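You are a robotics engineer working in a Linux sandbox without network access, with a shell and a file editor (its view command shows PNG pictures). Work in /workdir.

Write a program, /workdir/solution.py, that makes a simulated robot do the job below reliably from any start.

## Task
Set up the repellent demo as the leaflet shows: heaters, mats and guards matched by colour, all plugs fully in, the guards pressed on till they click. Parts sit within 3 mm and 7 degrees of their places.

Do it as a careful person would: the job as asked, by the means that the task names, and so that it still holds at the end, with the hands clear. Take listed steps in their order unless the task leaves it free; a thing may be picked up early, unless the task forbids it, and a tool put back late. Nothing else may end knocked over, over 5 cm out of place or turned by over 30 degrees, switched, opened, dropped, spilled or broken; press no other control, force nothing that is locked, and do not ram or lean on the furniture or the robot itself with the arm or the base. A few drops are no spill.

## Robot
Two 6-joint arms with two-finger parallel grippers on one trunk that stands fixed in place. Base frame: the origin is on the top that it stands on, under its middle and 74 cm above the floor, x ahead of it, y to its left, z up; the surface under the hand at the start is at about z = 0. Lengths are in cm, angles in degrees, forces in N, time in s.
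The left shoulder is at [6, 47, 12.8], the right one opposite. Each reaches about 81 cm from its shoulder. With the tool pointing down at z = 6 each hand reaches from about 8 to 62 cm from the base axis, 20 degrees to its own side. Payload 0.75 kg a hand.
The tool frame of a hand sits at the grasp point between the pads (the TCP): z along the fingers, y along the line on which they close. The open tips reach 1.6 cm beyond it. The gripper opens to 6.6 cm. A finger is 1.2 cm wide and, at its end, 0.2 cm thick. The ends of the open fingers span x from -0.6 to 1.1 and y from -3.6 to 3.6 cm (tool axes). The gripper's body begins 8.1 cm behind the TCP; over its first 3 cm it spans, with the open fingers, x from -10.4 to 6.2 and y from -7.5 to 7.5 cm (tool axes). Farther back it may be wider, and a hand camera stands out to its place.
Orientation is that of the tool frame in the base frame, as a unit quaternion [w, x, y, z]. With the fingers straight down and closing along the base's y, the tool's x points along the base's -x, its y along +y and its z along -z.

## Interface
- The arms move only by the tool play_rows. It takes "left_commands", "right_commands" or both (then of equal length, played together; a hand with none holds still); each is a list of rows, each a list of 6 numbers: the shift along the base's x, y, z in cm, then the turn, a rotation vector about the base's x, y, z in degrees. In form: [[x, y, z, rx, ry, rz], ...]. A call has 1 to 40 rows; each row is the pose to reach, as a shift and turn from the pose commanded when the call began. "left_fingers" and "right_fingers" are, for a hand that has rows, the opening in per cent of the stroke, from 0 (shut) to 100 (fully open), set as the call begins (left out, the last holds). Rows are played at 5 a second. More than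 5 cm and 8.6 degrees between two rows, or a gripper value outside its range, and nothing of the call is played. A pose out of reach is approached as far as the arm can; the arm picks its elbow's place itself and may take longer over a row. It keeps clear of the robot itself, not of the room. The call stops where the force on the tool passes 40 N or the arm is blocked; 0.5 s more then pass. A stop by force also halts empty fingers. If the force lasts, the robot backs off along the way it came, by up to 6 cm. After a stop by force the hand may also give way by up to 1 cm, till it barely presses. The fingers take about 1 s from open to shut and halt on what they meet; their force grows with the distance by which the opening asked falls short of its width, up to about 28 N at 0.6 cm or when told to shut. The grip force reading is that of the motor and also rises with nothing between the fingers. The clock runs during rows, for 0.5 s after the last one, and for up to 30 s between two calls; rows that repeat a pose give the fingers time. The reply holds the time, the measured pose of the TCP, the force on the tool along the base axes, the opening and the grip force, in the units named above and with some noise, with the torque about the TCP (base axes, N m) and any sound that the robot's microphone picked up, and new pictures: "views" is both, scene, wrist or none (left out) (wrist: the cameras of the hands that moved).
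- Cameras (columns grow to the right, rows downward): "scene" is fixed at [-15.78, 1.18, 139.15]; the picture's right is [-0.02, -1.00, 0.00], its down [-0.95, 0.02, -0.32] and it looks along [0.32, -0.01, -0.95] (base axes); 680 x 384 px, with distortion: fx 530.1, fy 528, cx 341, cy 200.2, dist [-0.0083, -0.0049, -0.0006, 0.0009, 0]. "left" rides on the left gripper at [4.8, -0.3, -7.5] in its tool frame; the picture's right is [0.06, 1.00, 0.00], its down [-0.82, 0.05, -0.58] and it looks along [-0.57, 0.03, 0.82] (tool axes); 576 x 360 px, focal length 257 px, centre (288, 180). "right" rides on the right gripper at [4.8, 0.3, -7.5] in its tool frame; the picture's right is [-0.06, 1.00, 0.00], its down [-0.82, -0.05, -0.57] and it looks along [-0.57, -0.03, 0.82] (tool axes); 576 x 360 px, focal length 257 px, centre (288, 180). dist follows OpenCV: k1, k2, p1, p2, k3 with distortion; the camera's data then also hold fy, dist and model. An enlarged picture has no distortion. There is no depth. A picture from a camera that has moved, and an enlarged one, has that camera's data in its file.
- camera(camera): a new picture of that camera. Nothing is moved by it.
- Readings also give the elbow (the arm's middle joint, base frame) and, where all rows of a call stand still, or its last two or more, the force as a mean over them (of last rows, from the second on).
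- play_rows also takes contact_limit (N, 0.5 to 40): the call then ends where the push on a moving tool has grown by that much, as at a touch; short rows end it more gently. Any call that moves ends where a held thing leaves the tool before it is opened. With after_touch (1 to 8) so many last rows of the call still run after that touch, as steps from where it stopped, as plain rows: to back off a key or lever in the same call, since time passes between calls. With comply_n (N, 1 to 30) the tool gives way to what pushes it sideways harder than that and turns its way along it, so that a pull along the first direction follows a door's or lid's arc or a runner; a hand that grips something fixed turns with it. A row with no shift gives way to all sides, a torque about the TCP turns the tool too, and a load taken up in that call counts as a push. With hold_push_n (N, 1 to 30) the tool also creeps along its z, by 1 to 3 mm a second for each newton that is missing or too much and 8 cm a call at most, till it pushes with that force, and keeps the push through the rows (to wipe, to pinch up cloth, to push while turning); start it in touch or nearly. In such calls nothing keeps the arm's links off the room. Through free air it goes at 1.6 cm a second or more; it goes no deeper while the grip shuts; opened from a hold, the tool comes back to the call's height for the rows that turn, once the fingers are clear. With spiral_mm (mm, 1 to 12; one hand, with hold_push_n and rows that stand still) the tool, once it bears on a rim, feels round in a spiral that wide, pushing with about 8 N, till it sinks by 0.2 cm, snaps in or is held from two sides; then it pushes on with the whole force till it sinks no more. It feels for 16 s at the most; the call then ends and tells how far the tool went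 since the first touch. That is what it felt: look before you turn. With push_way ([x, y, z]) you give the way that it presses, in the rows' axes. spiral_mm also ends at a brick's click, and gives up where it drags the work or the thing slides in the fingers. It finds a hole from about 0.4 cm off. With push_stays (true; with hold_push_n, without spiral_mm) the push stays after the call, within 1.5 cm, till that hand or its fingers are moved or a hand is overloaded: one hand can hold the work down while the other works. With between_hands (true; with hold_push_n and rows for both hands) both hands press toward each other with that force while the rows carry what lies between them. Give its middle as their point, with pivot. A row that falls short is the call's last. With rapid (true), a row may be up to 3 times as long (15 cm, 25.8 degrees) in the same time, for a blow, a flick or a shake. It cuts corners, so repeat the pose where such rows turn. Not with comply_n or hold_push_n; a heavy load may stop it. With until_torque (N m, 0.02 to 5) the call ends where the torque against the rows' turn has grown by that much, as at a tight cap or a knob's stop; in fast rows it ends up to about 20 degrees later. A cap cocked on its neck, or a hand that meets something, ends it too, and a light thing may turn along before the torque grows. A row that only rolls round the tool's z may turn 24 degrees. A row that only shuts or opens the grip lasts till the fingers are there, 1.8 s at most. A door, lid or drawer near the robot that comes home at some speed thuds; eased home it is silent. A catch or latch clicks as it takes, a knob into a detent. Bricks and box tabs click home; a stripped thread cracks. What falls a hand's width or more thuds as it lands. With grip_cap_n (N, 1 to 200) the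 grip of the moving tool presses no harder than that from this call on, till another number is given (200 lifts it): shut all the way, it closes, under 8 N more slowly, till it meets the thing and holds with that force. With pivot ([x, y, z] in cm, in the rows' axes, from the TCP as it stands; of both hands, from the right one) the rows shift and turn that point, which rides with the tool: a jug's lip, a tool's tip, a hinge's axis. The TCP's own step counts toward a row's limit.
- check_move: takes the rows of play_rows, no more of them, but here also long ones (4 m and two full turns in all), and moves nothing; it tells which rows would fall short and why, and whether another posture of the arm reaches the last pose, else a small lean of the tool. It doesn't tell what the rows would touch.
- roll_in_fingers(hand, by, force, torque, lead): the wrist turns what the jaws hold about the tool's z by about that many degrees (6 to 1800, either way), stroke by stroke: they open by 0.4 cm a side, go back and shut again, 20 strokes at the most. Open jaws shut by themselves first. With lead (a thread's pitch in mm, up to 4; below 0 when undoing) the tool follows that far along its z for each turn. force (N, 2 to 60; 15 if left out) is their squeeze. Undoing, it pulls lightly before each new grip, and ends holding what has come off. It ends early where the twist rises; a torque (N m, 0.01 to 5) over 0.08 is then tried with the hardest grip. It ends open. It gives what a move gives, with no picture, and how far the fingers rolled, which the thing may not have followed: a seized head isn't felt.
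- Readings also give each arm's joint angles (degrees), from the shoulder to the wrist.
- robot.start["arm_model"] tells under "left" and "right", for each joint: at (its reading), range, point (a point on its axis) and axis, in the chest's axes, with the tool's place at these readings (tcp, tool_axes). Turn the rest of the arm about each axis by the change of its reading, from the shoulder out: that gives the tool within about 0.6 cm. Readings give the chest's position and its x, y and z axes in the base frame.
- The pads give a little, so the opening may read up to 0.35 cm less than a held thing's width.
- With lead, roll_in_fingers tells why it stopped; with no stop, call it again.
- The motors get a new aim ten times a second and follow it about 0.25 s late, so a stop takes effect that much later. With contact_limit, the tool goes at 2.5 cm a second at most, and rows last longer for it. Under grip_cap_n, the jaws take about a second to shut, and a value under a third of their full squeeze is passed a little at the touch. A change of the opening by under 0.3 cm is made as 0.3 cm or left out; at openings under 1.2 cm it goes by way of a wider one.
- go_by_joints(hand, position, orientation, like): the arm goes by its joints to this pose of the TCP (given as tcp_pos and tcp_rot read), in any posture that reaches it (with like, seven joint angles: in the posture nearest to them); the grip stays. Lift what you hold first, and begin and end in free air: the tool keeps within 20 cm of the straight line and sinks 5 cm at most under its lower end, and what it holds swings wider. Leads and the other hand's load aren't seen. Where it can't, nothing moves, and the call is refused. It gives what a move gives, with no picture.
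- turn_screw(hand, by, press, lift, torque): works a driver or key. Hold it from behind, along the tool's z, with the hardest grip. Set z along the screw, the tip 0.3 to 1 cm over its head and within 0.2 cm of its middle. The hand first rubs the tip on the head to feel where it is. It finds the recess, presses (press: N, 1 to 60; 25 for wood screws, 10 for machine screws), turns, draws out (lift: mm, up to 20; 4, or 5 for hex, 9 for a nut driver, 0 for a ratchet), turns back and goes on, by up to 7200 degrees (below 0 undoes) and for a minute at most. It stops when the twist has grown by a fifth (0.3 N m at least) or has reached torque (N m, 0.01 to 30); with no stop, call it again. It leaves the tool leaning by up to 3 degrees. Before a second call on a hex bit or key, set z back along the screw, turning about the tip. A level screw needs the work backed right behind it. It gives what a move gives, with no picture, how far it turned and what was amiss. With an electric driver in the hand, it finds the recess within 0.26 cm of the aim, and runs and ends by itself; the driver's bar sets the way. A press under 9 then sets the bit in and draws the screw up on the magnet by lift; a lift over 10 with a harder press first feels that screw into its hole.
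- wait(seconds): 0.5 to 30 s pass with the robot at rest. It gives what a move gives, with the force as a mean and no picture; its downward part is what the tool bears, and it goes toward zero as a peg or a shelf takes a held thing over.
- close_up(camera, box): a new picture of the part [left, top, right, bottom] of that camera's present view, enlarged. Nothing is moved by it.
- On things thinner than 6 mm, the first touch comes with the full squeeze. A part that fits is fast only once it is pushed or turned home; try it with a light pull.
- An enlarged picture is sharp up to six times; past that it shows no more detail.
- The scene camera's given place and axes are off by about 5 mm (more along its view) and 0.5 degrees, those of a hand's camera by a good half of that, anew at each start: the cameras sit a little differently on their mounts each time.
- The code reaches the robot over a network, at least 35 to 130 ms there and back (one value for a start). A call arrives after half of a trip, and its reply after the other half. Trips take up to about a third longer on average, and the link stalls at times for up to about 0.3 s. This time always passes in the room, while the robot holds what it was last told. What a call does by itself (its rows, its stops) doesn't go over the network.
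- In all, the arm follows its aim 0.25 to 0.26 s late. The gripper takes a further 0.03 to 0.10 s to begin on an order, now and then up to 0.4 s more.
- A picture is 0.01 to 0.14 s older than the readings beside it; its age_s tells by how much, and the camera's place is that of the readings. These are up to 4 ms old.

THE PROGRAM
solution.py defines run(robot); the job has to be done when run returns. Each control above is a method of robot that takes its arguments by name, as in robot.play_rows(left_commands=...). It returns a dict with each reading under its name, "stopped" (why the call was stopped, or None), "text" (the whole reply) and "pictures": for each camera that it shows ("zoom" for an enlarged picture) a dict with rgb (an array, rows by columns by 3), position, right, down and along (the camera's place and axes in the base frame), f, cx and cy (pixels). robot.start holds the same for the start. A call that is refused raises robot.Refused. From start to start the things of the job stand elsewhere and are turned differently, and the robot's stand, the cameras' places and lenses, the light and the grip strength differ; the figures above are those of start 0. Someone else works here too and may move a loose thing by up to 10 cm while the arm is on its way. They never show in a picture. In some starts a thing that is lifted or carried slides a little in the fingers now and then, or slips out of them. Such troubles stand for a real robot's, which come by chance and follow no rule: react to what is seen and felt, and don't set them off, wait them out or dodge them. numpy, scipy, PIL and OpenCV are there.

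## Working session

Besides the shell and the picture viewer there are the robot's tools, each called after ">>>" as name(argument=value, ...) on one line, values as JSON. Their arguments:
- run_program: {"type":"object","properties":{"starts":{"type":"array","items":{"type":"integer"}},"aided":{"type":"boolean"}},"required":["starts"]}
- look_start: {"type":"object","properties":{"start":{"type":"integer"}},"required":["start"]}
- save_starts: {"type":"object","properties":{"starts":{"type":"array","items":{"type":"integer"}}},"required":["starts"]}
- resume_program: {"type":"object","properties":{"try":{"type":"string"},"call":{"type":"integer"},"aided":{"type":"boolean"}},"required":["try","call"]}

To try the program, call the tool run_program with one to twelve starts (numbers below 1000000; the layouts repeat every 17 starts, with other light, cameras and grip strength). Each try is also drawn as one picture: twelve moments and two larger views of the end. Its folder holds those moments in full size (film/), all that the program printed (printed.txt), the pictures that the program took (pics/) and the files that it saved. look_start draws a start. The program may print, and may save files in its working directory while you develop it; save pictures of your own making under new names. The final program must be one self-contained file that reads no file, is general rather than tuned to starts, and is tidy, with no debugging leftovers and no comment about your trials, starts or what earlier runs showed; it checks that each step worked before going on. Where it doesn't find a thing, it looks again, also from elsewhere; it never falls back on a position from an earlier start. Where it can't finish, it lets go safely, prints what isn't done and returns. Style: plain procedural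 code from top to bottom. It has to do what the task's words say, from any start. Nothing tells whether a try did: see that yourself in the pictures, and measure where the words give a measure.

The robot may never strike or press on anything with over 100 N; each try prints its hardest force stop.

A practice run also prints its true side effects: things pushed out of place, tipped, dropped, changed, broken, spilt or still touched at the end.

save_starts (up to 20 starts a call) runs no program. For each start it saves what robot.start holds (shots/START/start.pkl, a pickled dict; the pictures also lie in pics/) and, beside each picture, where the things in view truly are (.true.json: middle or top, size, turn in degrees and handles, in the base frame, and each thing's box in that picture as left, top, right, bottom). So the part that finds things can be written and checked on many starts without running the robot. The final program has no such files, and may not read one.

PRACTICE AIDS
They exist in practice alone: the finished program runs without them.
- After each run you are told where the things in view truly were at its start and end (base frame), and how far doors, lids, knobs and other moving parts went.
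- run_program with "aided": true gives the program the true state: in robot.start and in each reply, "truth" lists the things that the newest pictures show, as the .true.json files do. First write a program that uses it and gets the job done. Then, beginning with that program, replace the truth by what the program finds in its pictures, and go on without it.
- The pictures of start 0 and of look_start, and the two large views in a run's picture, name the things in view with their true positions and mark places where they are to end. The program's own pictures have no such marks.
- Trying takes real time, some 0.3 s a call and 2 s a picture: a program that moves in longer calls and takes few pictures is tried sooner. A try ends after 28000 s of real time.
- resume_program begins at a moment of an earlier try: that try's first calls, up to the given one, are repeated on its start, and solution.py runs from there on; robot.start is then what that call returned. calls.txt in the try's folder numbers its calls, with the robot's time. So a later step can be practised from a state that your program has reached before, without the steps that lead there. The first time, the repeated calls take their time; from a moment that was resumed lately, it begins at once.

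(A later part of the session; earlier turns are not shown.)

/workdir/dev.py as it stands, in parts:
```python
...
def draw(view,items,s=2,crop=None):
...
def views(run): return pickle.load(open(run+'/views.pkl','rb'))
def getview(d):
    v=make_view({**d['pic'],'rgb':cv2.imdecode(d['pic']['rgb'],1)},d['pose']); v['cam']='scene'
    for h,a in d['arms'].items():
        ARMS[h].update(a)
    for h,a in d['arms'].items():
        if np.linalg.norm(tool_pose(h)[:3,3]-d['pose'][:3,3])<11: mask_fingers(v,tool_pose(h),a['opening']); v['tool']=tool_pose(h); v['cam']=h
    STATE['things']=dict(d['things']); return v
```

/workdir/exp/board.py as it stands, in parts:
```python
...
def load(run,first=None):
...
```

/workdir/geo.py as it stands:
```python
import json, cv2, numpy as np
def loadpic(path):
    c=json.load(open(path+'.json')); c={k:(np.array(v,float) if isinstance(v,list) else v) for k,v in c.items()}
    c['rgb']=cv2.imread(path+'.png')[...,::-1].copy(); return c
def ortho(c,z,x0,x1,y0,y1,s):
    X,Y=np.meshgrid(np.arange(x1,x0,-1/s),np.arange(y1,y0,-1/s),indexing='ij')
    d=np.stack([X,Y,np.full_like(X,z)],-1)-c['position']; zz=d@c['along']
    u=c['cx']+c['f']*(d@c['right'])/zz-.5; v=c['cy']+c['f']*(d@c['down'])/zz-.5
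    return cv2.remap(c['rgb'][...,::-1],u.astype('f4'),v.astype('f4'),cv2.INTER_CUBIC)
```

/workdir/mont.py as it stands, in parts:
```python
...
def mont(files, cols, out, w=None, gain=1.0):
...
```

```bash
cd /workdir && cat src/20_vision.py src/30_kin.py
```

```text
# ---------------------------------------------------------------- pictures

def make_view(picture, pose):
    """A picture, freed of distortion and colour cast, with a map for each colour and the camera's pose."""
    rgb = picture["rgb"]
    f, fy, cx, cy = picture["f"], picture.get("fy", picture["f"]), picture["cx"] - 0.5, picture["cy"] - 0.5
    if "dist" in picture:
        K = np.array([[f, 0, cx], [0, fy, cy], [0, 0, 1]])
        rgb = cv2.undistort(rgb, K, np.array(picture["dist"], float))
    rgb = rgb.astype(np.float32)
    pixels = rgb[::3, ::3].reshape(-1, 3)
    high, low = pixels.max(1), pixels.min(1)
    neutral = pixels[(high - low < 0.27 * high) & (high > 70)]
    rgb /= np.median(neutral, 0) if len(neutral) > 100 else 120.0
    smooth = cv2.GaussianBlur(rgb, (0, 0), 0.7)
    light = smooth.mean(2)
    chroma = (smooth - light[..., None]) / (light[..., None] + 0.04)
    strength = np.linalg.norm(chroma, axis=2)
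    maps = []
    for tint in TINTS.values():
        own = (np.array(tint) - np.mean(tint)) / (np.mean(tint) + 0.04)
        share = chroma @ (own / (own @ own)).astype(np.float32)
        hue = share * np.linalg.norm(own) / (strength + 0.01)
        maps.append(np.clip((share - 0.2) / 0.5, 0, 1) * np.clip((hue - 0.72) / 0.13, 0, 1))
    plain = 1 - np.max(maps, 0)
    maps += [plain * np.clip((light - 0.45) / 0.4, 0, 1), plain * np.clip((1.0 - light) / 0.3, 0, 1),
             plain * np.clip((0.6 - light) / 0.3, 0, 1), np.ones_like(light)]
    return {"rgb": rgb, "light": light, "maps": np.array(maps, np.float32), "focal": np.array([f, fy]),
            "centre": np.array([cx, cy]), "pose": pose, "blind": np.zeros(light.shape, np.uint8)}


def camera_pose(picture):
    T = frame(picture["right"], picture["down"], picture["along"], picture["position"])
    return pose_of(six_of(T))


def project(view, points):
    local = apply(inv(view["pose"]), points)
    return local[..., :2] / np.maximum(local[..., 2:], 0.3) * view["focal"] + view["centre"]


def rays(view, pixels):
    flat = (np.asarray(pixels, float) - view["centre"]) / view["focal"]
    return np.concatenate([flat, np.ones_like(flat[..., :1])], -1) @ view["pose"][:3, :3].T


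def on_level(view, pixels, height):
    """Where the pixels' rays meet the given height."""
    way, eye = rays(view, pixels), view["pose"][:3, 3]
    return eye + way * (height - eye[2]) / np.minimum(way[..., 2:], -1e-3)


def sample(image, pixels):
    pixels = pixels.astype(np.float32)
    return cv2.remap(image, pixels[..., 0], pixels[..., 1], cv2.INTER_LINEAR, borderMode=cv2.BORDER_REPLICATE)


def in_sight(view, pixels, border=3):
    """Which pixels lie in the picture and clear of its blind parts."""
    height, width = view["blind"].shape
    inside = ((pixels >= border) & (pixels < [width - border, height - border])).all(-1)
    index = np.where(inside[..., None], pixels, 0).astype(int)
    return inside & (view["blind"][index[..., 1], index[..., 0]] == 0)


def shadowed(b, points, eye, grow):
    """Which points the box hides from the eye."""
    way = eye - points
    way[np.abs(way) < 1e-9] = 1e-9
    half = np.maximum(b["half"] + grow, 0.01)
    low, high = (b["middle"] - half - points) / way, (b["middle"] + half - points) / way
    enter, leave = np.minimum(low, high).max(1), np.maximum(low, high).min(1)
    return (leave > np.maximum(enter, 0)) & (enter < 1)


def visible_edges(model, T, view, others=()):
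    """The model's edge samples that show in the view: their pixels, normals and how they move with the pose."""
    to_camera = inv(view["pose"]) @ T
    eye = inv(to_camera)[:3, 3]
    sight = unit(model["point"] - eye)
    first, second = (model["first"] * sight).sum(1), (model["second"] * sight).sum(1)
    kind = model["kind"]
    rim = (kind <= SHARP) & (first * second < 0)
    crease = (kind == SHARP) & (first < -0.15) & (second < -0.15)
    index = np.flatnonzero(rim | crease | ((kind >= PATCH) & (first < -0.2)))
    out = unit(np.cross(model["along"][index], sight[index]))
    outward = model["second"][index] + model["first"][index] * (kind[index, None] <= SHARP)
    out *= np.where((out * outward).sum(1) < 0, -1, 1)[:, None]
    points = model["point"][index] + model["radius"][index, None] * out
    local = apply(to_camera, points)
    pixels = project(view, apply(T, points))
    keep = (local[:, 2] > 2) & in_sight(view, pixels)
    for owner, b in enumerate(model["boxes"]):
        keep &= (model["owner"][index] == owner) | ~shadowed(b, points, eye, -0.02 - 0.1 * b["radius"])
    for other, pose in others:
        to_other = inv(pose) @ T
        for b in other["boxes"]:
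            keep &= ~shadowed(b, apply(to_other, points), apply(to_other, eye), -0.02)
    index, points, local, pixels, out = index[keep], points[keep], local[keep], pixels[keep], out[keep]
    lens = np.zeros((len(index), 2, 3))
    lens[:, 0, 0] = lens[:, 1, 1] = 1
    lens[:, :, 2] = -local[:, :2] / local[:, 2:]
    lens = (lens * view["focal"][:, None] / local[:, 2, None, None]) @ to_camera[:3, :3]
    tangent = unit(np.einsum("nij,nj->ni", lens, model["along"][index]))
    normal = tangent[:, ::-1] * [1, -1]
    normal *= np.where(np.einsum("ni,nij,nj->n", normal, lens, out) < 0, -1, 1)[:, None]
    slope = np.einsum("ni,nij->nj", normal, lens)
    return {"index": index, "pixel": pixels, "normal": normal, "tangent": tangent, "crease": crease[index],
            "slope": np.hstack([slope, np.radians(np.cross(points, slope))])}


def edge_scores(model, edges, view, reach):
    """Across each edge sample: the offsets in pixels, and how well the picture shows that edge at each."""
    offsets = np.arange(-reach - 3, reach + 3.1, 0.5)
    line = edges["pixel"][:, None] + offsets[:, None] * edges["normal"][:, None]
    aside = edges["tangent"][:, None]
    rgb = sum(sample(view["rgb"], line + s * aside) for s in (-1.5, 0, 1.5)) / 3
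    rgb = cv2.GaussianBlur(rgb, (7, 1), 1.0)
    colour = model["colour"][edges["index"]]
    own = np.zeros(line.shape[:2], np.float32)
    for c in np.unique(colour):
        own[colour == c] = sample(view["maps"][c], line[colour == c])

    def at(values, step):
        return values[:, 6 + step:values.shape[1] - 6 + step]

    light = rgb.mean(2)
    base = cv2.blur(light, (13, 1))[:, 6:-6] + 0.15
    rise = np.linalg.norm(at(rgb, 1) - at(rgb, -1), axis=2) / base
    inner, outer = at(own, -4), at(own, 4)
    score = rise / (rise + 0.12) * inner * (0.45 + 0.55 * np.clip(inner - outer, 0, 1))
    plain = colour >= len(TINTS)
    darker = (at(light, -3) < at(light, 3)) == (colour != COLOURS.index("white"))[:, None]
    score = np.where(plain[:, None], rise / (rise + 0.12) * inner * np.where(darker, 1.0, 0.5), score)
    score = np.where(edges["crease"][:, None], 0.6 * rise / (rise + 0.12) * np.minimum(inner, outer), score)
    dip = np.maximum(np.minimum(at(light, -4), at(light, 4)) - at(light, 0), 0) / base
    drawn = (model["kind"][edges["index"]] == LINE)[:, None]
    score = np.where(drawn, dip / (dip + 0.04) * np.minimum(at(own, -6), at(own, 6)), score)
    rise = np.where(drawn, at(light, -4) + at(light, 4) - 2 * at(light, 0), rise)
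    before, here, after = rise[:, :-2], rise[:, 1:-1], rise[:, 2:]
    peak = (here > before) & (here >= after) & in_sight(view, line[:, 7:-7], 2)
    exact = offsets[7:-7] + 0.25 * (before - after) / np.minimum(before - 2 * here + after, -1e-6) * peak
    return exact, score[:, 1:-1] * peak


def fit(model, T, views, slack, reaches=(12, 6, 3), others=(), prior=None):
    """Lay the model's edges on the views, starting at pose T.

    slack is how far (three shifts, three turns, in the thing's own axes) the pose may lie from the prior.
    Gives the pose, the share of its visible edges that were found, their number, and the pose's spread.
    """
    prior = T if prior is None else prior
    stiffness = np.diag(1 / np.square(np.asarray(slack, float)))
    result = {"pose": T, "share": 0.0, "count": 0, "spread": np.asarray(slack, float)}
    for reach in reaches:
        seen = [(visible_edges(model, T, view, others), view) for view in views]
        seen = [(edges, *edge_scores(model, edges, view, reach)) for edges, view in seen if len(edges["index"])]
        if not seen:
            return result
        slope = np.vstack([edges["slope"] for edges, _, _ in seen])
        offsets, scores = np.vstack([s[1] for s in seen]), np.vstack([s[2] for s in seen])
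        rows = np.arange(len(slope))
        astray = six_of(inv(prior) @ T)
        step = np.zeros(6)
        for width in np.geomspace(0.7 * reach, 0.25 * reach, 8):
            miss = offsets - (slope @ step)[:, None]
            merit = scores ** 2 / (1 + (miss / width) ** 2) ** 2
            best = merit.argmax(1)
            weight = merit[rows, best] / (1 + width ** 2)
            normal = slope.T @ (weight[:, None] * slope) + stiffness
            step = np.linalg.solve(normal, slope.T @ (weight * offsets[rows, best]) - stiffness @ astray)
        T = T @ pose_of(step)
        miss = offsets - (slope @ step)[:, None]
        found = (np.minimum(scores / 0.4, 1) / (1 + (miss / 1.3) ** 4)).max(1)
        result = {"pose": T, "share": found.mean(), "count": found.sum(), "spread": np.sqrt(np.diag(np.linalg.inv(normal)))}
    return result


def slide(model, T, view, reach, others=()):
    """Turn the pose about the camera, by up to so many pixels, to where its edges meet the picture's best."""
    edges = visible_edges(model, T, view, others)
    if len(edges["index"]) < 8:
        return T
    offsets, scores = edge_scores(model, edges, view, reach)
    scores = cv2.GaussianBlur(cv2.dilate(scores.astype(np.float32), np.ones((1, 9))), (13, 1), 3)
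    rows = np.arange(len(scores))[::1 + len(scores) // 400]
    local = apply(inv(view["pose"]) @ T, model["point"][edges["index"][rows]])
    flat = local[:, :2] / local[:, 2:]
    flow = edges["normal"][rows] + flat * (flat * edges["normal"][rows]).sum(1, keepdims=True)
    steps = np.arange(-reach, reach + 1, 2.0)
    moves = np.array(list(itertools.product(steps, steps)))
    column = np.clip(np.round(2 * (moves @ flow.T + reach) - 1), 0, scores.shape[1] - 1).astype(int)
    du, dv = moves[scores[rows, column].sum(1).argmax()] / view["focal"]
    return view["pose"] @ turn([-dv, du, 0], np.degrees(1)) @ inv(view["pose"]) @ T


# ---------------------------------------------------------------- the arms' geometry

STATE = {}
ARMS = {hand: {} for hand in HANDS}
JOINT_AXES = (Z, Y, Y, Z, Y, Z)
STICTION = np.array([0.2, 1.1, 0.45, 0.25, 0.25, 0.25])
JOINT_RANGE = np.array([[-170, 170], [-88, 77], [26, 163], [-168, 168], [14, 121], [-168, 168]])


def forward(hand, joints):
    """The tool's pose at these joint angles."""
    arm = ARMS[hand]
    T = shift(*arm["shoulder"])
    for axis, degrees, length in zip(JOINT_AXES, joints, arm["links"]):
        T = T @ turn(axis, degrees) @ shift(z=length)
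    return T


def inverse(hand, T):
    """The joint angles, elbow up, that bring the tool to this pose or as near as they can."""
    arm = ARMS[hand]
    _, upper, fore, _, _, tool = arm["links"]
    wrist = T[:3, 3] - tool * T[:3, 2] - arm["shoulder"]
    bend = np.arccos(np.clip((wrist @ wrist - upper ** 2 - fore ** 2) / (2 * upper * fore), -1, 1))
    lean = np.arctan2(np.hypot(*wrist[:2]), wrist[2]) - np.arctan2(fore * np.sin(bend), upper + fore * np.cos(bend))
    waist = np.arctan2(wrist[1], wrist[0])
    R = (turn(Y, -np.degrees(lean + bend)) @ turn(Z, -np.degrees(waist)) @ T)[:3, :3]
    return np.degrees([waist, lean, bend, np.arctan2(R[1, 2], R[0, 2]), np.arccos(np.clip(R[2, 2], -1, 1)),
                       np.arctan2(R[2, 1], -R[2, 0])])


def true_pose(hand, joints):
    """Where the tool truly is when the motors read these angles."""
    arm = ARMS[hand]
    return forward(hand, joints + arm["bias"][:6]) @ shift(*arm["bias"][6:])


def joints_for(hand, T):
    """What the motors have to read for the tool to be truly at this pose."""
    arm = ARMS[hand]
    return inverse(hand, T @ shift(*-arm["bias"][6:])) - arm["bias"][:6]


def leeway(hand, T):
    """How many degrees the tightest joint has to spare at this pose; below zero, the pose is out of reach."""
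    joints = joints_for(hand, T)
    return min((joints - JOINT_RANGE[:, 0]).min(), (JOINT_RANGE[:, 1] - joints).min())


def read_pose(reply, hand):
    w, x, y, z = reply[hand + "_tcp_rot"]
    return frame(*Rotation.from_quat([x, y, z, w]).as_matrix().T, reply[hand + "_tcp_pos"])


def note(reply):
    """Keep what a reply tells about the arms."""
    for hand, arm in ARMS.items():
        if hand + "_tcp_pos" in reply:
            arm["read"] = read_pose(reply, hand)
            joints = inverse(hand, arm["read"])
            arm["drag"] = np.clip(arm["drag"] - joints + arm.get("joints", joints), -STICTION, STICTION)
            arm["joints"] = joints
            arm["opening"] = reply[hand + "_gripper_width"]
            arm["force"] = np.array(reply[hand + "_ft_force"], float)
    return reply


def tool_pose(hand):
    return true_pose(hand, ARMS[hand]["joints"])


def set_up(robot):
    STATE.update(robot=robot, things={})
    start = robot.start
    for hand, arm in ARMS.items():
        model = start["arm_model"][hand]
        shoulder, elbow, wrist, tcp = np.array([model["point"][1], model["point"][3], model["point"][5], model["tcp"]])
        upper, fore, tool = np.linalg.norm([elbow - shoulder, wrist - elbow, tcp - wrist], axis=1)
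        arm.update(shoulder=shoulder + start["chest position"], links=(0, upper, fore, 0, 0, tool), bias=np.zeros(9),
                   aim=read_pose(start, hand), mount=np.eye(4), drag=np.zeros(6), load=None)
    note(start)
```

```bash
cd /workdir && cat src/33_room.py src/35_move.py
```

```text
# ---------------------------------------------------------------- keeping clear

FINGER = np.vstack(
    [np.linspace((x, 0.12, 1.48, 0.13), (wide, 0.7, -1.2, 0.55), 7) for x, wide in ((-0.05, -0.8), (0.68, 1.0))]
    + [np.linspace((x * 0.55, 0.85, -1.9, 0.7), (x, 1.25, -4.9, 1.15), 4) for x in (-1.5, 1.9)]
    + [np.linspace((-1.5, 1.2, -6.6, 1.2), (1.6, 1.2, -6.6, 1.2), 3)])
PALM = np.vstack(
    [np.linspace((x, -6.4, -9.4, 1.4), (x, 6.4, -9.4, 1.4), 9) for x in (-1.4, 1.4)]
    + [np.linspace((0, y, -11.5, 3.2), (0, y, -20, 3.2), 4) for y in (-1, 1)]
    + [np.linspace((x, -1.2, z, 1.5), (x, 1.2, z, 1.5), 2)
       for x, z in ((4.9, -8.6), (4.2, -10.5), (-4.5, -13), (-7.3, -12.2), (-9.4, -11), (-10, -12.7), (-7.8, -13.6))])


def hand_balls(opening):
    """Balls (x, y, z, radius) that fill the gripper, in the tool's frame."""
    finger = FINGER + [0, opening / 2, 0, 0]
    return np.vstack([finger, finger * [1, -1, 1, 1], PALM])


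def placed(T, balls):
    return np.column_stack([apply(T, balls[:, :3]), balls[:, 3]])


def thing_balls(name):
    """Balls along the edges of a thing, in its own frame."""
    model = MODELS[name]
    edges = np.column_stack([model["point"], model["radius"]])[model["owner"] >= 0]
    return edges[::1 + len(edges) // 70]


def arm_balls(hand, joints):
    """Balls along the upper arm and the forearm."""
    shoulder, links = ARMS[hand]["shoulder"], ARMS[hand]["links"]
    waist, lean, bend = np.radians(joints[:3])
    out = np.array([np.cos(waist), np.sin(waist), 0])
    elbow = shoulder + links[1] * (np.sin(lean) * out + np.cos(lean) * Z)
    wrist = elbow + links[2] * (np.sin(lean + bend) * out + np.cos(lean + bend) * Z)
    return np.vstack([np.linspace([*shoulder, 5.5], [*elbow, 5.5], 6), np.linspace([*elbow, 4.5], [*wrist, 4], 7)[1:]])


def surroundings(hand, skip=()):
    """All that the hand has to keep clear of, as rounded boxes."""
    models = [(ROOM, np.eye(4))] + [(MODELS[name], T) for name, T in STATE["things"].items() if name not in skip]
    boxes = [(shift(*-b["middle"]) @ inv(T), b["half"] - b["radius"], b["radius"]) for model, T in models for b in model["boxes"]]
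    other = HANDS[hand == "left"]
    for x, y, z, radius in np.vstack([arm_balls(other, ARMS[other]["joints"])[2:], placed(tool_pose(other), np.array([[-1, 0, -9, 11]]))]):
        boxes.append((shift(-x, -y, -z), np.zeros(3), radius + 2))
    into, half, radius = (np.array(column) for column in zip(*boxes))
    return {"turn": into[:, :3, :3].reshape(-1, 3).T, "shift": into[:, :3, 3].ravel(), "half": half.ravel(), "radius": radius}


def clearances(balls, room):
    """How far each ball is from the table and from the nearest box."""
    beyond = np.maximum(np.abs(balls[:, :3] @ room["turn"] + room["shift"]) - room["half"], 0) ** 2
    nearest = (np.sqrt(beyond[:, 0::3] + beyond[:, 1::3] + beyond[:, 2::3]) - room["radius"]).min(1)
    return np.minimum(nearest, balls[:, 2]) - balls[:, 3]


def arm_clearance(hand, joints, balls, room):
    """The least room that is left round the forearm and the given balls of the tool."""
    links = arm_balls(hand, joints)
    tool = placed(true_pose(hand, joints), balls)
    own = np.linalg.norm(tool[:, None, :3] - links[:5, :3], axis=2) - tool[:, 3:] - links[:5, 3]
    return min(clearances(np.vstack([tool, links[6:]]), room).min(), own.min())


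def moving_balls(hand):
    """The gripper as it is now, with what it holds."""
    arm = ARMS[hand]
    balls = hand_balls(arm["opening"])
    return np.vstack([balls, placed(arm["grip"], thing_balls(arm["load"]))]) if arm["load"] else balls


def lifted(hand, joints, height):
    """Joint angles with the tool so much higher, drawn in where it would be out of reach."""
    T = raised(true_pose(hand, joints), height)
    if leeway(hand, T) > 0:
        return joints_for(hand, T)
    return joints - [0, 1.1 * height, 0, 0, 0, 0]


def route(hand, goal, margin=3.0):
    """Joint angles to pass through on a free way to the goal, or None."""
    start, end = ARMS[hand]["joints"], joints_for(hand, goal)
    room, balls = surroundings(hand), moving_balls(hand)
    ends = [(true_pose(hand, q), arm_clearance(hand, q, balls, room)) for q in (start, end)]

    def free(a, b):
        for q in np.linspace(a, b, 2 + int(np.abs((b - a) * [1, 1, 1, 0.4, 0.5, 0.3]).max() / 1.5))[1:]:
            T = true_pose(hand, q)
            need = min([margin] + [left - 0.15 + 0.2 * np.linalg.norm(T[:3, 3] - end_pose[:3, 3]) for end_pose, left in ends])
            if arm_clearance(hand, q, balls, room) < need:
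                return False
        return True

    ups = {h: lifted(hand, start, h) if h else start for h in (0, 4, 9, 15, 22)}
    downs = {h: lifted(hand, end, h) if h else end for h in ups}
    ups = {h: q for h, q in ups.items() if free(start, q)}
    downs = {h: q for h, q in downs.items() if free(q, end)}
    pairs = sorted(itertools.product(ups, downs), key=sum)
    for up, down in pairs:
        if free(ups[up], downs[down]):
            return [ups[up], downs[down], end]
    for (up, down), lean, bend in itertools.product(pairs[::-3], (-10, -35, 15), (75, 105)):
        between = np.r_[(start[0] + end[0]) / 2, lean, bend, (start[3:] + end[3:]) / 2]
        if free(ups[up], between) and free(between, downs[down]):
            return [ups[up], between, downs[down], end]
    return None

# ---------------------------------------------------------------- moving

class Trouble(Exception):
    """A step did not go as planned."""


def play(hand, poses, opening=None, **options):
    """Command the tool through a list of poses, given as the motors would read them."""
    arm = ARMS[hand]
    if opening is not None:
        options[hand + "_fingers"] = float(np.clip(100 * opening / 6.6, 0, 100))
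    options[hand + "_commands"] = [row_between(arm["aim"], T).tolist() for T in poses]
    reply = STATE["robot"].play_rows(**options)
    arm["drag"] = arm["drag"] + inverse(hand, poses[-1]) - aimed(hand)
    note(reply)
    if "out of reach" in reply["text"]:
        reply["stopped"] = "out of reach"
    arm["aim"] = arm["read"] if reply["stopped"] or "hold_push_n" in options else poses[-1]
    return reply


def aimed(hand):
    return inverse(hand, ARMS[hand]["aim"])


def rest(hand):
    """In free air, the arm is commanded to where it is, but for the lag of its joints in their friction."""
    arm = ARMS[hand]
    arm["aim"] = forward(hand, arm["joints"] + arm["drag"])


def follow(hand, path, pace=1.0, **options):
    """Go through a list of joint angles in free air, in rows that are short enough."""
    here, rows, lead = aimed(hand), [], ARMS[hand]["drag"]
    for before, joints in zip([ARMS[hand]["joints"]] + path, path):
        lead = np.clip(lead + joints - before, -STICTION, STICTION)
        goal = joints + lead
        poses = [forward(hand, q) for q in np.linspace(here, goal, 7)]
        length, twist = 6 * np.max([gap(a, b) for a, b in zip(poses, poses[1:])], axis=0)
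        count = int(max(length / 3.2, twist / 6.5, np.abs(goal - here).max() / 9) / pace) + 1
        rows += [forward(hand, q) for q in np.linspace(here, goal, count + 1)[1:]]
        here = goal
    for first in range(0, len(rows), 40):
        reply = play(hand, rows[first:first + 40], **options)
        if reply["stopped"]:
            raise Trouble(f"the {hand} arm was stopped: {reply['stopped']}")
    ARMS[hand]["drag"] = lead
    rest(hand)
    return reply


def travel(hand, goal, pace=1.0, **options):
    """Take the tool to a pose, round whatever is in the way."""
    way = route(hand, goal) or route(hand, goal, 1.5)
    if way is None:
        raise Trouble(f"the {hand} arm has no free way")
    return follow(hand, way, pace, **options)


def park(hand):
    side = 1 if hand == "left" else -1
    travel(hand, true_pose(hand, np.array([35 * side, -25, 105, 0, 90, 0])))


def glide(hand, goal, pace=0.5, **options):
    """Take the tool to a pose in a straight line."""
    start = tool_pose(hand)
    row = row_between(start, goal)
    count = int(max(np.linalg.norm(row[:3]) / 1.5, np.linalg.norm(row[3:]) / 5)) + 1
    return follow(hand, [joints_for(hand, moved(start, row * k / count)) for k in range(1, count + 1)], pace, **options)


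def nudge(hand, row, point, lead=0.0, **options):
    """Add a small shift and turn of a point of the tool to the command, and a share of the joints' friction."""
    arm = ARMS[hand]
    goal = moved(tool_pose(hand) @ shift(*point), row) @ shift(*-np.array(point))
    step = joints_for(hand, goal) - arm["joints"]
    step += lead * np.clip(np.abs(step) / (0.5 * STICTION), 0, 1) * (np.sign(step) * STICTION - arm["drag"])
    start = aimed(hand)
    count = 1 + int(max(np.array(gap(arm["aim"], forward(hand, start + step))) / [0.7, 2]))
    reply = play(hand, [forward(hand, q) for q in np.linspace(start, start + step, count + 1)[1:]], **options)
    if reply["stopped"]:
        raise Trouble(f"the {hand} arm was stopped: {reply['stopped']}")
    return reply


def miss_at(hand, goal, point):
    """How far a point of the tool, and the tool's turn, are from where the goal has them."""
    return row_between(tool_pose(hand) @ shift(*point), goal @ shift(*point))


def set_fingers(hand, opening, **options):
    return play(hand, [ARMS[hand]["aim"]] * 3, opening, **options)
```

```bash
cd /workdir && cat src/40_look.py dev.py exp/log.py mont.py; cat py
```

```text
# ---------------------------------------------------------------- looking

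def hand_view(hand, picture):
    """A hand camera's picture as a view from where that camera truly is."""
    arm = ARMS[hand]
    tool = tool_pose(hand)
    on_tool = inv(arm["read"]) @ camera_pose(picture)
    view = make_view(picture, tool @ arm["mount"] @ on_tool)
    mask_fingers(view, tool, arm["opening"])
    view["tool"] = tool
    return view


def frame_box(view, points, margin):
    """The part of a full view that holds these points, in the view's own proportions and enlarged six times at most."""
    size = np.array(view["blind"].shape[::-1])
    pixels = np.clip(project(view, points), 0, size)
    share = np.clip(((np.ptp(pixels, axis=0) + 2 * margin) / size).max(), 1 / 6, 1)
    corner = np.clip((pixels.max(0) + pixels.min(0) - share * size) / 2, 0, (1 - share) * size)
    return [int(round(value)) for value in (*corner, *(corner + share * size))]


def look(camera, points=None, margin=10):
    """A new view from the scene camera or a hand's camera: all of it, or enlarged on the given points."""
    robot = STATE["robot"]
    if camera != "scene":
        note(robot.wait(seconds=0.5))
    if points is None:
        picture = robot.camera(camera=camera)["pictures"][camera]
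    else:
        picture = robot.close_up(camera=camera, box=frame_box(expected_view(camera), points, margin))["pictures"]["zoom"]
    return make_view(picture, STATE["scene"]["pose"]) if camera == "scene" else hand_view(camera, picture)


def expected_view(camera):
    """A camera's geometry as it stands now, without taking a picture."""
    if camera == "scene":
        return STATE["scene"]
    return {**ARMS[camera]["lens"], "pose": tool_pose(camera) @ ARMS[camera]["eye"]}


def viewpoints(hand, target, distance, leans=(0, 25, 45), headings=range(0, 360, 30)):
    """Reachable and free poses of the tool from which its camera looks at a point, the nearest first."""
    room, balls, found = surroundings(hand), moving_balls(hand), []
    for lean, yaw in itertools.product(leans, headings):
        camera = shift(*target) @ turn(Z, yaw + 90) @ turn(X, 180 - lean) @ shift(z=-distance)
        T = camera @ inv(ARMS[hand]["eye"])
        if leeway(hand, T) > 3 and arm_clearance(hand, joints_for(hand, T), balls, room) > 2.5:
            found.append(T)
    return sorted(found, key=lambda T: np.linalg.norm(joints_for(hand, T) - ARMS[hand]["joints"]))


def calibrate_mount(hand, picture):
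    """Find how the hand's camera truly sits, from the open fingers in its picture."""
    arm = ARMS[hand]
    on_tool = inv(arm["read"]) @ camera_pose(picture)
    view = make_view(picture, on_tool)
    fingers = finger_outline(arm["opening"])
    starts = [slide(fingers, shift(z=depth), view, 20) for depth in (-0.35, 0, 0.35)]
    found = max((fit(fingers, T, [view], (0.3, 0.3, 0.3, 0.2, 0.2, 0.2), prior=np.eye(4)) for T in starts), key=lambda r: r["share"])
    if found["share"] > arm.get("mount_share", 0):
        arm.update(mount=inv(found["pose"]), mount_share=found["share"], eye=inv(found["pose"]) @ on_tool,
                   lens={key: view[key] for key in ("focal", "centre", "blind")})


def place_board(view, guess, rough=False, others=()):
    """The board's pose in a view; from a rough guess it is also sought along its length."""
    if not rough:
        found = fit(BOARD, guess, [view], (0.5, 0.5, 0.5, 1, 1, 1), (10, 5, 3), others)
        if found["share"] > 0.8:
            return found
    found = fit(BOARD, slide(BOARD, guess, view, 40, others), [view], (3, 3, 3, 5, 5, 5), (24, 12, 6, 3), others)
    for _ in range(2):
        if found["share"] < 0.88:
            tries = [fit(BOARD, found["pose"] @ shift(x), [view], (1, 1, 1, 3, 3, 3), (8, 6, 3), others)
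                     for x in (-3, -2, -1.3, -0.6, 0, 0.6, 1.3, 2, 3)]
            found = max([found] + tries, key=lambda r: r["share"])
    return found


def search_board(view):
    """Find the board anywhere on the table by its green field, white strip and coloured labels."""
    spots = [(x, y, BOARD_TOP, 3) for x in np.linspace(-16.8, 16.8, 9) for y in (5, -3.4, -7)]
    spots += [(x, y, STRIP_TOP, 4) for x in np.linspace(-14, 14, 8) for y in (-1.4, 1.4)]
    spots += [(SOCKETS[name] + x, -5.3, BOARD_TOP, k) for k, name in enumerate(SCENTS) for x in (-2, -1, 0, 1, 2)]
    spots = np.array(spots)
    maps = [cv2.blur(cv2.dilate(m, np.ones((3, 3))), (5, 5)) for m in view["maps"][:5]]
    grid = np.array(list(itertools.product(np.arange(15, 55, 1.0), np.arange(-35, 35, 1.0), [0])))
    best = []
    for yaw in range(-140, -39, 4):
        pixels = project(view, grid[:, None] + apply(turn(Z, yaw), spots[:, :3]))
        score = sum(sample(maps[k], pixels[:, spots[:, 3] == k]).sum(1) for k in range(5))
        best.append((score.max(), shift(*grid[score.argmax()]) @ turn(Z, yaw)))
    best.sort(key=lambda item: -item[0])
    return max((fit(BOARD, T, [view], (2, 2, 1, 1, 1, 5), (8, 5, 3)) for _, T in best[:3]), key=lambda r: r["count"])


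def calibrate_arms(sightings, guess):
    """From the hand cameras' poses relative to the board: the board's place and each arm's standing joint errors."""
    spread = np.r_[1.0, 1.0, 0.7, np.tile([0.8, 0.6, 0.8, 3, 3, 3, 0.15, 0.1, 0.25], 2)]

    def misses(x):
        board = shift(x[0], x[1]) @ guess @ turn(Z, x[2])
        for k, hand in enumerate(HANDS):
            ARMS[hand]["bias"] = x[3 + 9 * k:12 + 9 * k]
        rows = [row_between(true_pose(hand, joints), board @ seen @ inv(ARMS[hand]["eye"])) for hand, joints, seen in sightings]
        return np.r_[(np.array(rows) / [0.07, 0.07, 0.07, 0.2, 0.2, 0.2]).ravel(), x / spread]

    x = least_squares(misses, np.zeros(21), loss="soft_l1", diff_step=None, x_scale=spread).x
    STATE["things"]["board"] = shift(x[0], x[1]) @ guess @ turn(Z, x[2])
    return np.abs(misses(x)[:-21]).reshape(-1, 6).max(1)



def calibrate():
    """Find the board, and learn from it how the arms and the scene camera truly stand."""
    robot, things = STATE["robot"], STATE["things"]
    things["unseen"] = np.eye(4)
    for hand in HANDS:
        calibrate_mount(hand, robot.start["pictures"][hand])
        park(hand)
    picture = robot.camera(camera="scene")["pictures"]["scene"]
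    STATE["scene"] = make_view(picture, camera_pose(picture))
    guess = level(search_board(STATE["scene"])["pose"], 0)
    sightings = []
    for hand, side in zip(HANDS, (-1, 1)):
        choices = [T for x, distance in ((5, 24), (8, 29), (3, 31))
                   for T in viewpoints(hand, apply(guess, (side * x, -1, 3)), distance, (10, 30, 45), range(0, 360, 20))]
        visited, mine = [ARMS[hand]["joints"]], []
        while choices and len(mine) < 6 and len(visited) < 12:
            novelty = [min(np.linalg.norm((joints_for(hand, T) - q) * [1, 1, 1, 1, 1, 0.5]) for q in visited) for T in choices]
            travel(hand, choices.pop(np.argmax(novelty)))
            note(robot.wait(seconds=0.5))
            visited.append(ARMS[hand]["joints"])
            picture = robot.camera(camera=hand)["pictures"][hand]
            calibrate_mount(hand, picture)
            view = hand_view(hand, picture)
            found = place_board(view, guess, rough=True)
            if found["share"] > 0.75:
                mine.append((ARMS[hand]["joints"], inv(found["pose"]) @ view["pose"]))
                calibrate_arms(sightings + [(hand, *m) for m in mine], guess)
        sightings += [(hand, *m) for m in mine]
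        park(hand)
    STATE["misses"] = calibrate_arms(sightings, guess)
    view = look("scene", apply(things["board"], BOARD["point"]), 15)
    found = place_board(view, things["board"], rough=True)
    STATE["scene"]["pose"] = things["board"] @ inv(found["pose"]) @ view["pose"]
    del things["unseen"]
import json, glob, pickle, sys, time
for _f in sorted(glob.glob('/workdir/src/*.py')): exec(compile(open(_f).read(),_f,'exec'))
from geo import loadpic
from mont import mont
np.set_printoptions(precision=2,suppress=True,linewidth=200)
def lv(path):
    p=loadpic(path); return make_view(p,camera_pose(p))
def draw(view,items,s=2,crop=None):
    im=cv2.resize(np.clip(view['rgb'][...,::-1]*140,0,255).astype('u1'),None,fx=s,fy=s,interpolation=cv2.INTER_CUBIC)
    b=cv2.resize(view['blind'],None,fx=s,fy=s,interpolation=cv2.INTER_NEAREST)>0
    im[b,0]=np.minimum(im[b,0].astype(int)+60,255)
    allp=[]
    for it in items:
        m,T=it[:2]; e=visible_edges(m,T,view,it[2] if len(it)>2 else ())
        if not len(e['index']): continue
        off,sc=edge_scores(m,e,view,3); f=(np.minimum(sc/.4,1)/(1+(off/1.3)**4)).max(1)
        for p,q in zip(e['pixel'],f):
            cv2.circle(im,tuple(np.round(((p+.5)*s-.5)*16).astype(int)),16,(0,255,0) if q>.5 else (0,0,255),-1,cv2.LINE_AA,4)
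        allp.append(e['pixel'])
    if crop and allp:
        a=np.vstack(allp)*s; c=(a.max(0)+a.min(0))/2; h=max((a.max(0)-a.min(0)).max()/2*crop,20)
        im=cv2.getRectSubPix(im,(int(2*h),int(2*h)),tuple(c))
    return im
def bundle(build,par,free,obs,iters=6,slack=(5,5,5,20,20,20),reach=4):
    """obs: list of [T,view]; jointly refines poses and named parameters"""
    par=dict(par)
    for it in range(iters):
        m=build(par); H=np.eye(len(free))/.3**2; g=np.zeros(len(free)); res=[]
        ms=[build({**par,k:par[k]+1e-4}) for k in free]
        for o in obs:
            T,v=o[:2]; r=fit(m,T,[v],slack,(reach,3),o[2] if len(o)>2 else ()); T=o[0]=r['pose']
            e=visible_edges(m,T,v,o[2] if len(o)>2 else ()); off,sc=edge_scores(m,e,v,reach); w=max(1.,reach*.7**(it+1))
            me=sc**2/(1+(off/w)**2)**2; b=me.argmax(1); rows=np.arange(len(b)); W=me[rows,b]; d=off[rows,b]; i=e['index']
            D=np.zeros((len(i),len(free)))
            for j,m2 in enumerate(ms):
                if m2['point'].shape!=m['point'].shape: continue
                D[:,j]=(((m2['point'][i]-m['point'][i])*e['slope'][:,:3]).sum(1)+(m2['radius'][i]-m['radius'][i])*np.linalg.norm(e['slope'][:,:3],axis=1))/1e-4
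            J=e['slope']; A=J.T@(W[:,None]*J)+np.diag(1/np.square(slack)); B=J.T@(W[:,None]*D); Ai=np.linalg.inv(A)
            H+=D.T@(W[:,None]*D)-B.T@Ai@B; g+=D.T@(W*d)-B.T@Ai@(J.T@(W*d)); res.append((r['share'],np.sqrt((W*d*d).sum()/(W.sum()+1e-9))))
        dx=np.linalg.solve(H,g)
        for k,x in zip(free,dx): par[k]+=x
    sd=np.sqrt(np.diag(np.linalg.inv(H)))
    print(' '.join(f'{k}={par[k]:.3f}({s:.3f})' for k,s in zip(free,sd))); print('share,rms',np.array(res).T)
    return par
def rp(r,h):
    q=r[h+'_tcp_rot']; T=shift(*r[h+'_tcp_pos']); T[:3,:3]=Rotation.from_quat([q[1],q[2],q[3],q[0]]).as_matrix(); return T
def reload_view(v):
    w=make_view(dict(rgb=np.clip(v['rgb'].astype('f4')*120,0,255),f=v['focal'][0],cx=v['centre'][0]+.5,cy=v['centre'][1]+.5),v['pose']); w['blind']=v['blind']; w['tool']=v.get('tool'); return w
def shots(run):
    S,tr,b=pickle.load(open(run+'/shots.pkl','rb')); return [(t,reload_view(v)) for t,h,v in S],tr,b
def views(run): return pickle.load(open(run+'/views.pkl','rb'))
def getview(d):
    v=make_view({**d['pic'],'rgb':cv2.imdecode(d['pic']['rgb'],1)},d['pose']); v['cam']='scene'
    for h,a in d['arms'].items():
        ARMS[h].update(a)
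    for h,a in d['arms'].items():
        if np.linalg.norm(tool_pose(h)[:3,3]-d['pose'][:3,3])<11: mask_fingers(v,tool_pose(h),a['opening']); v['tool']=tool_pose(h); v['cam']=h
    STATE['things']=dict(d['things']); return v

import pickle, time
LOG=[]; VIEWS=[]
class Logged:
    def __init__(s,r): s._r=r; s.start=r.start; s.Refused=r.Refused
    def __getattr__(s,n):
        f=getattr(s._r,n)
        def g(**kw):
            r=f(**kw); LOG.append((n,kw,{k:v for k,v in r.items() if k!='pictures'})); return r
        return g
_make_view=make_view
def make_view(picture,pose):
    v=_make_view(picture,pose); v['id']=len(VIEWS)
    VIEWS.append(dict(call=len(LOG),pic={**picture,'rgb':cv2.imencode('.png',picture['rgb'])[1]},pose=pose,things=dict(STATE['things']),arms={h:dict(a) for h,a in ARMS.items()}))
    for a in VIEWS[-1]['arms'].values(): a.pop('lens',None)
    return v
np.set_printoptions(precision=2,suppress=True,linewidth=200)
_run=globals().get('main') or run
def run(robot):
    try: _run(Logged(robot))
    finally: pickle.dump(LOG,open('log.pkl','wb')); pickle.dump(VIEWS,open('views.pkl','wb'))
import sys, cv2, numpy as np, os
def mont(files, cols, out, w=None, gain=1.0):
    ims=[cv2.imread(f) if isinstance(f,str) else f for f in files]
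    W=w or max(i.shape[1] for i in ims)
    ims=[cv2.resize(i,(W,int(i.shape[0]*W/i.shape[1])),interpolation=cv2.INTER_AREA) for i in ims]
    H=max(i.shape[0] for i in ims)
    o=[]
    for f,i in zip(files,ims):
        c=np.zeros((H,W,3),np.uint8); c[:i.shape[0]]=np.clip(i*gain,0,255)
        if isinstance(f,str): cv2.putText(c,os.path.basename(f)[:-4],(3,14),0,.5,(0,255,255),1)
        o.append(c)
    while len(o)%cols: o.append(np.zeros_like(o[0]))
    cv2.imwrite(out,np.vstack([np.hstack(o[k:k+cols]) for k in range(0,len(o),cols)]))
if __name__=='__main__':
    mont(sys.argv[3:],int(sys.argv[1]),'/workdir/tmp/a.png',int(sys.argv[2]))
def plot(series,W=600,H=170,line=True):
    im=np.full((H,W,3),255,np.uint8); xs=np.concatenate([s[0] for s in series]); ys=np.concatenate([s[1] for s in series])
    f=lambda x,y:(int(50+(x-xs.min())/(np.ptp(xs)+1e-9)*(W-60)),int(H-15-(y-ys.min())/(np.ptp(ys)+1e-9)*(H-25)))
    for (x,y),c in zip(series,[(200,0,0),(0,0,220),(0,150,0),(0,0,0)]):
        p=[f(a,b) for a,b in zip(x,y)]
        for q in p: cv2.circle(im,q,2,c,-1)
        if line: cv2.polylines(im,[np.array(p)],False,c)
    for t,p in ((ys.max(),(0,12)),(ys.min(),(0,H-15)),(xs.min(),(50,H-2)),(xs.max(),(W-50,H-2))): cv2.putText(im,'%.2f'%t,p,0,.4,(0,0,0))
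    return im
#!/bin/bash
PYTHONPATH=/workdir:$PYTHONPATH exec python3 "$@"
```

View /workdir/start0/pics/000_scene.png

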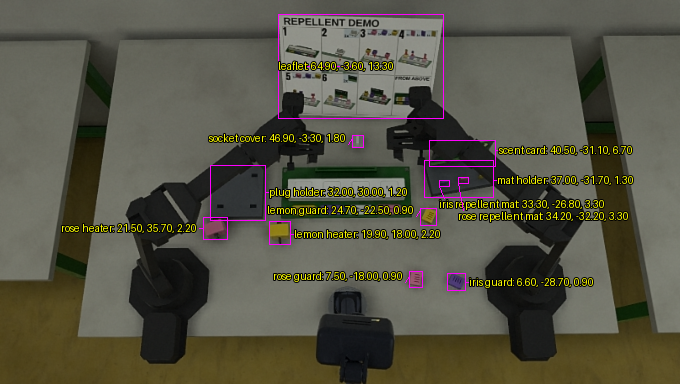

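```bash
cd /workdir && cat exp/e10.py && cat > tmp/t1.py <<'E'
from dev import *
L=pickle.load(open('runs/014_start17/log.pkl','rb'))
for n,kw,r in L[::-1]:
    if 'truth' in r and r['truth']:
        print(json.dumps(r['truth'])[:3000]); break
V=views('runs/014_start17')
vs=[getview(d) for d in V[-6:]]
mont([draw(v,[],1) for v in vs],3,'tmp/a.png',600)
print([v['rgb'].shape for v in vs],[v['focal'] for v in vs])
E
./py tmp/t1.py; nproc; free -g
```

```text
def main(robot):
    set_up(robot); calibrate(); print(STATE['misses'].max())
    for x,y in itertools.product((0,30),(-66,-23,20)):
        look('scene',[(x+a,y+b,0) for a in (0,32) for b in (0,46)],2)
[{"name": "lemon repellent mat", "centre": [35.2, -37.6, 3.3], "size": [2.2, 0.3, 3.5], "yaw": -80.0, "tilt": 0, "foot_top_z": [1.5, 5.0]}, {"name": "iris repellent mat", "centre": [33.3, -26.8, 3.3], "size": [2.2, 0.3, 3.5], "yaw": -80.0, "tilt": 0, "foot_top_z": [1.5, 5.0]}, {"name": "rose repellent mat", "centre": [34.2, -32.2, 3.3], "size": [2.2, 0.3, 3.5], "yaw": -80.0, "tilt": 0, "foot_top_z": [1.5, 5.0]}, {"name": "scent card", "centre": [40.5, -31.1, 6.7], "size": [16.0, 0.3, 12.5], "yaw": -80.0, "tilt": 0, "foot_top_z": [0.4, 12.9]}, {"name": "lemon heater", "centre": [19.9, 18.0, 2.2], "size": [4.4, 5.2, 5.8], "yaw": -177.0, "tilt": 90, "foot_top_z": [0.0, 4.4]}, {"name": "lemon guard", "centre": [24.7, -22.5, 0.9], "size": [3.6, 1.8, 2.9], "yaw": -27.0, "tilt": 90, "foot_top_z": [0.0, 1.8]}, {"name": "iris heater", "centre": [48.1, 21.8, 2.2], "size": [4.4, 5.2, 5.8], "yaw": -177.0, "tilt": 90, "foot_top_z": [0.0, 4.4]}, {"name": "iris guard", "centre": [6.6, -28.7, 0.9], "size": [3.6, 1.8, 2.9], "yaw": 64.0, "tilt": 90, "foot_top_z": [0.0, 1.8]}, {"name": "rose heater", "centre": [21.5, 35.7, 2.2], "size":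 [4.4, 5.2, 5.8], "yaw": 20.0, "tilt": 90, "foot_top_z": [0.0, 4.4]}, {"name": "rose guard", "centre": [7.5, -18.0, 0.9], "size": [3.6, 1.8, 2.9], "yaw": -10.0, "tilt": 90, "foot_top_z": [0.0, 1.8]}, {"name": "socket cover", "centre": [46.9, -3.3, 1.8], "size": [3.6, 3.2, 3.5], "yaw": -2.0, "tilt": 0, "foot_top_z": [0.0, 3.5]}, {"name": "mat holder", "centre": [37.0, -31.7, 1.3], "size": [18.0, 10.0, 2.6], "yaw": -80.0, "tilt": 0, "foot_top_z": [0.0, 2.6]}, {"name": "plug holder", "centre": [32.0, 30.0, 1.2], "size": [14.0, 15.0, 2.4], "yaw": -90.0, "tilt": 0, "foot_top_z": [0.0, 2.4]}]
[(385, 680, 3), (385, 680, 3), (385, 680, 3), (385, 680, 3), (385, 680, 3), (385, 680, 3)] [array([1226.7, 1226.7]), array([752.5, 752.5]), array([896.2, 896.2]), array([867.4, 867.4]), array([809.4, 809.4]), array([1001.5, 1001.5])]
2
               total        used        free      shared  buff/cache   available
Mem:               3           0           3           0           0           3
Swap:              0           0           0
```

View /workdir/tmp/a.png

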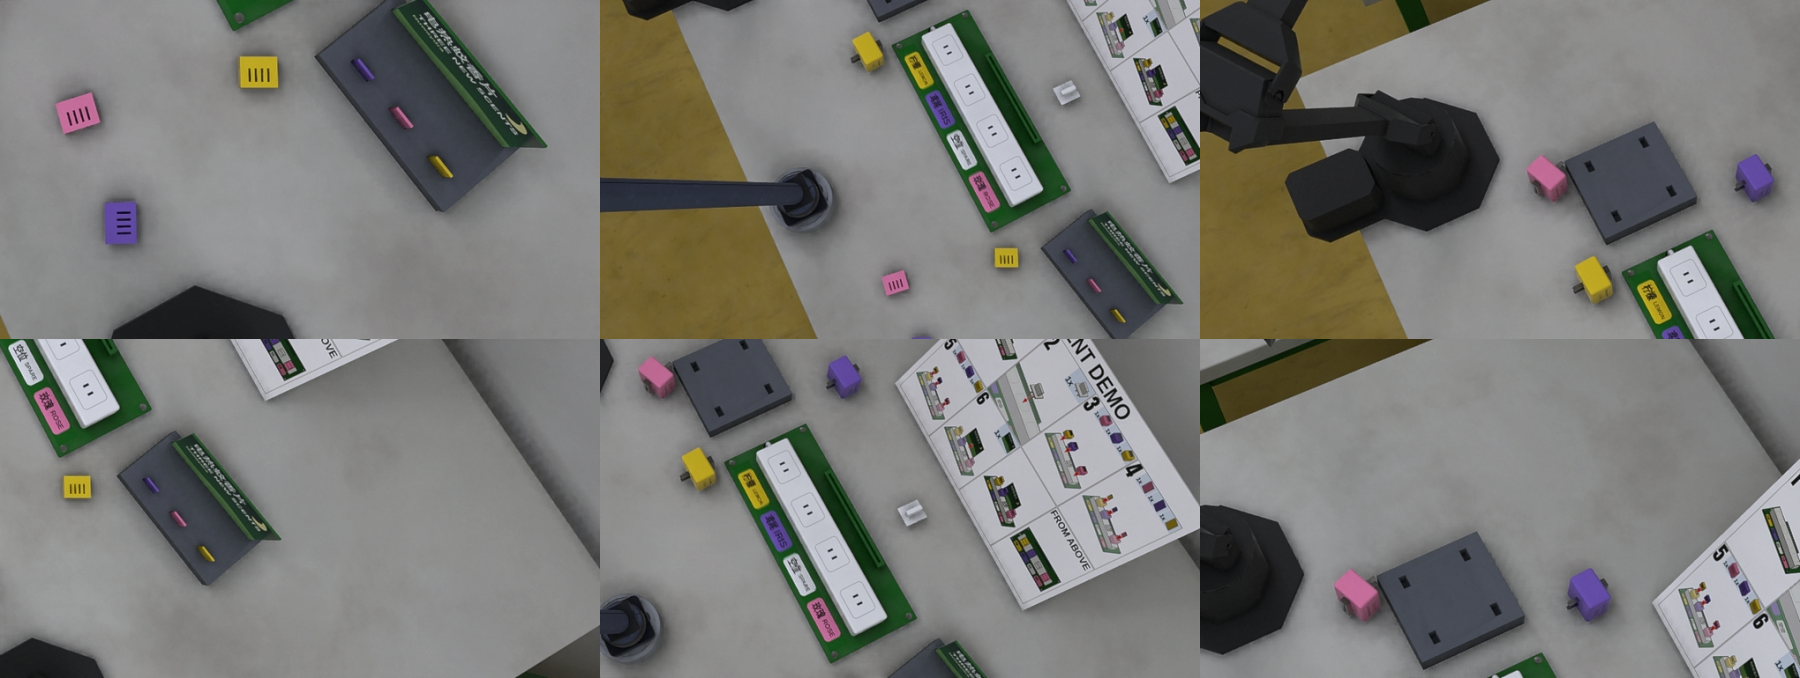

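```bash
cd /workdir && cat > tmp/t1.py <<'E'
from dev import *
ims=[]
for r in sorted(glob.glob('runs/014_*')):
    V=views(r)
    for d in V:
        if 'dist' in d['pic'] and d['pose'][2,3]>60 or (d['pic']['f']>400 and np.linalg.norm(d['pose'][:3,3])>60 and d is V[2]):
            v=getview(d); ims.append(draw(v,[],1)); print(r,v['pose'][:3,3],v['pose'][:3,2],v['focal'],v['rgb'].shape); break
    else: print(r,[ (round(d['pic']['f']),d['pose'][:3,3].round()) for d in V[:4]])
mont(ims,3,'tmp/a.png',600)
E
./py tmp/t1.py
```

```text
runs/014_start17 [  9.47 -21.68 107.15] [ 0.12  0.24 -0.96] [396.2 394.6] (384, 680, 3)
runs/014_start18 [  8.08   3.05 113.04] [ 0.21  0.06 -0.98] [468.9 467.1] (384, 680, 3)
runs/014_start20 [-18.79 -13.18 140.72] [ 0.37  0.06 -0.93] [530.1 528. ] (384, 680, 3)
runs/014_start21 [ -9.97  -9.88 113.66] [ 0.28  0.01 -0.96] [472.  470.2] (384, 680, 3)
runs/014_start24 [  2.99  -3.64 107.79] [ 0.2   0.02 -0.98] [443.4 441.7] (384, 680, 3)
runs/014_start26 [31.51 96.92 46.91] [-0.1  -0.9  -0.42] [530.1 528. ] (384, 680, 3)
runs/014_start28 [ -0.07 -24.34 102.65] [ 0.33  0.16 -0.93] [394.6 393.1] (384, 680, 3)
runs/014_start29 [ 24.27 -93.72  41.51] [ 0.08  0.94 -0.33] [520. 518.] (384, 680, 3)
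runs/014_start30 [-24.83 -17.2  136.93] [ 0.38  0.17 -0.91] [530.1 528. ] (384, 680, 3)
runs/014_start31 [ 0.31 57.04 83.98] [ 0.31 -0.55 -0.78] [406.7 405.2] (384, 680, 3)
runs/014_start32 [  8.29  -3.34 110.32] [ 0.19  0.04 -0.98] [530.1 528. ] (384, 680, 3)
runs/014_start33 [ -3.7    3.83 112.06] [ 0.26  0.03 -0.97] [493.6 491.7] (384, 680, 3)
```

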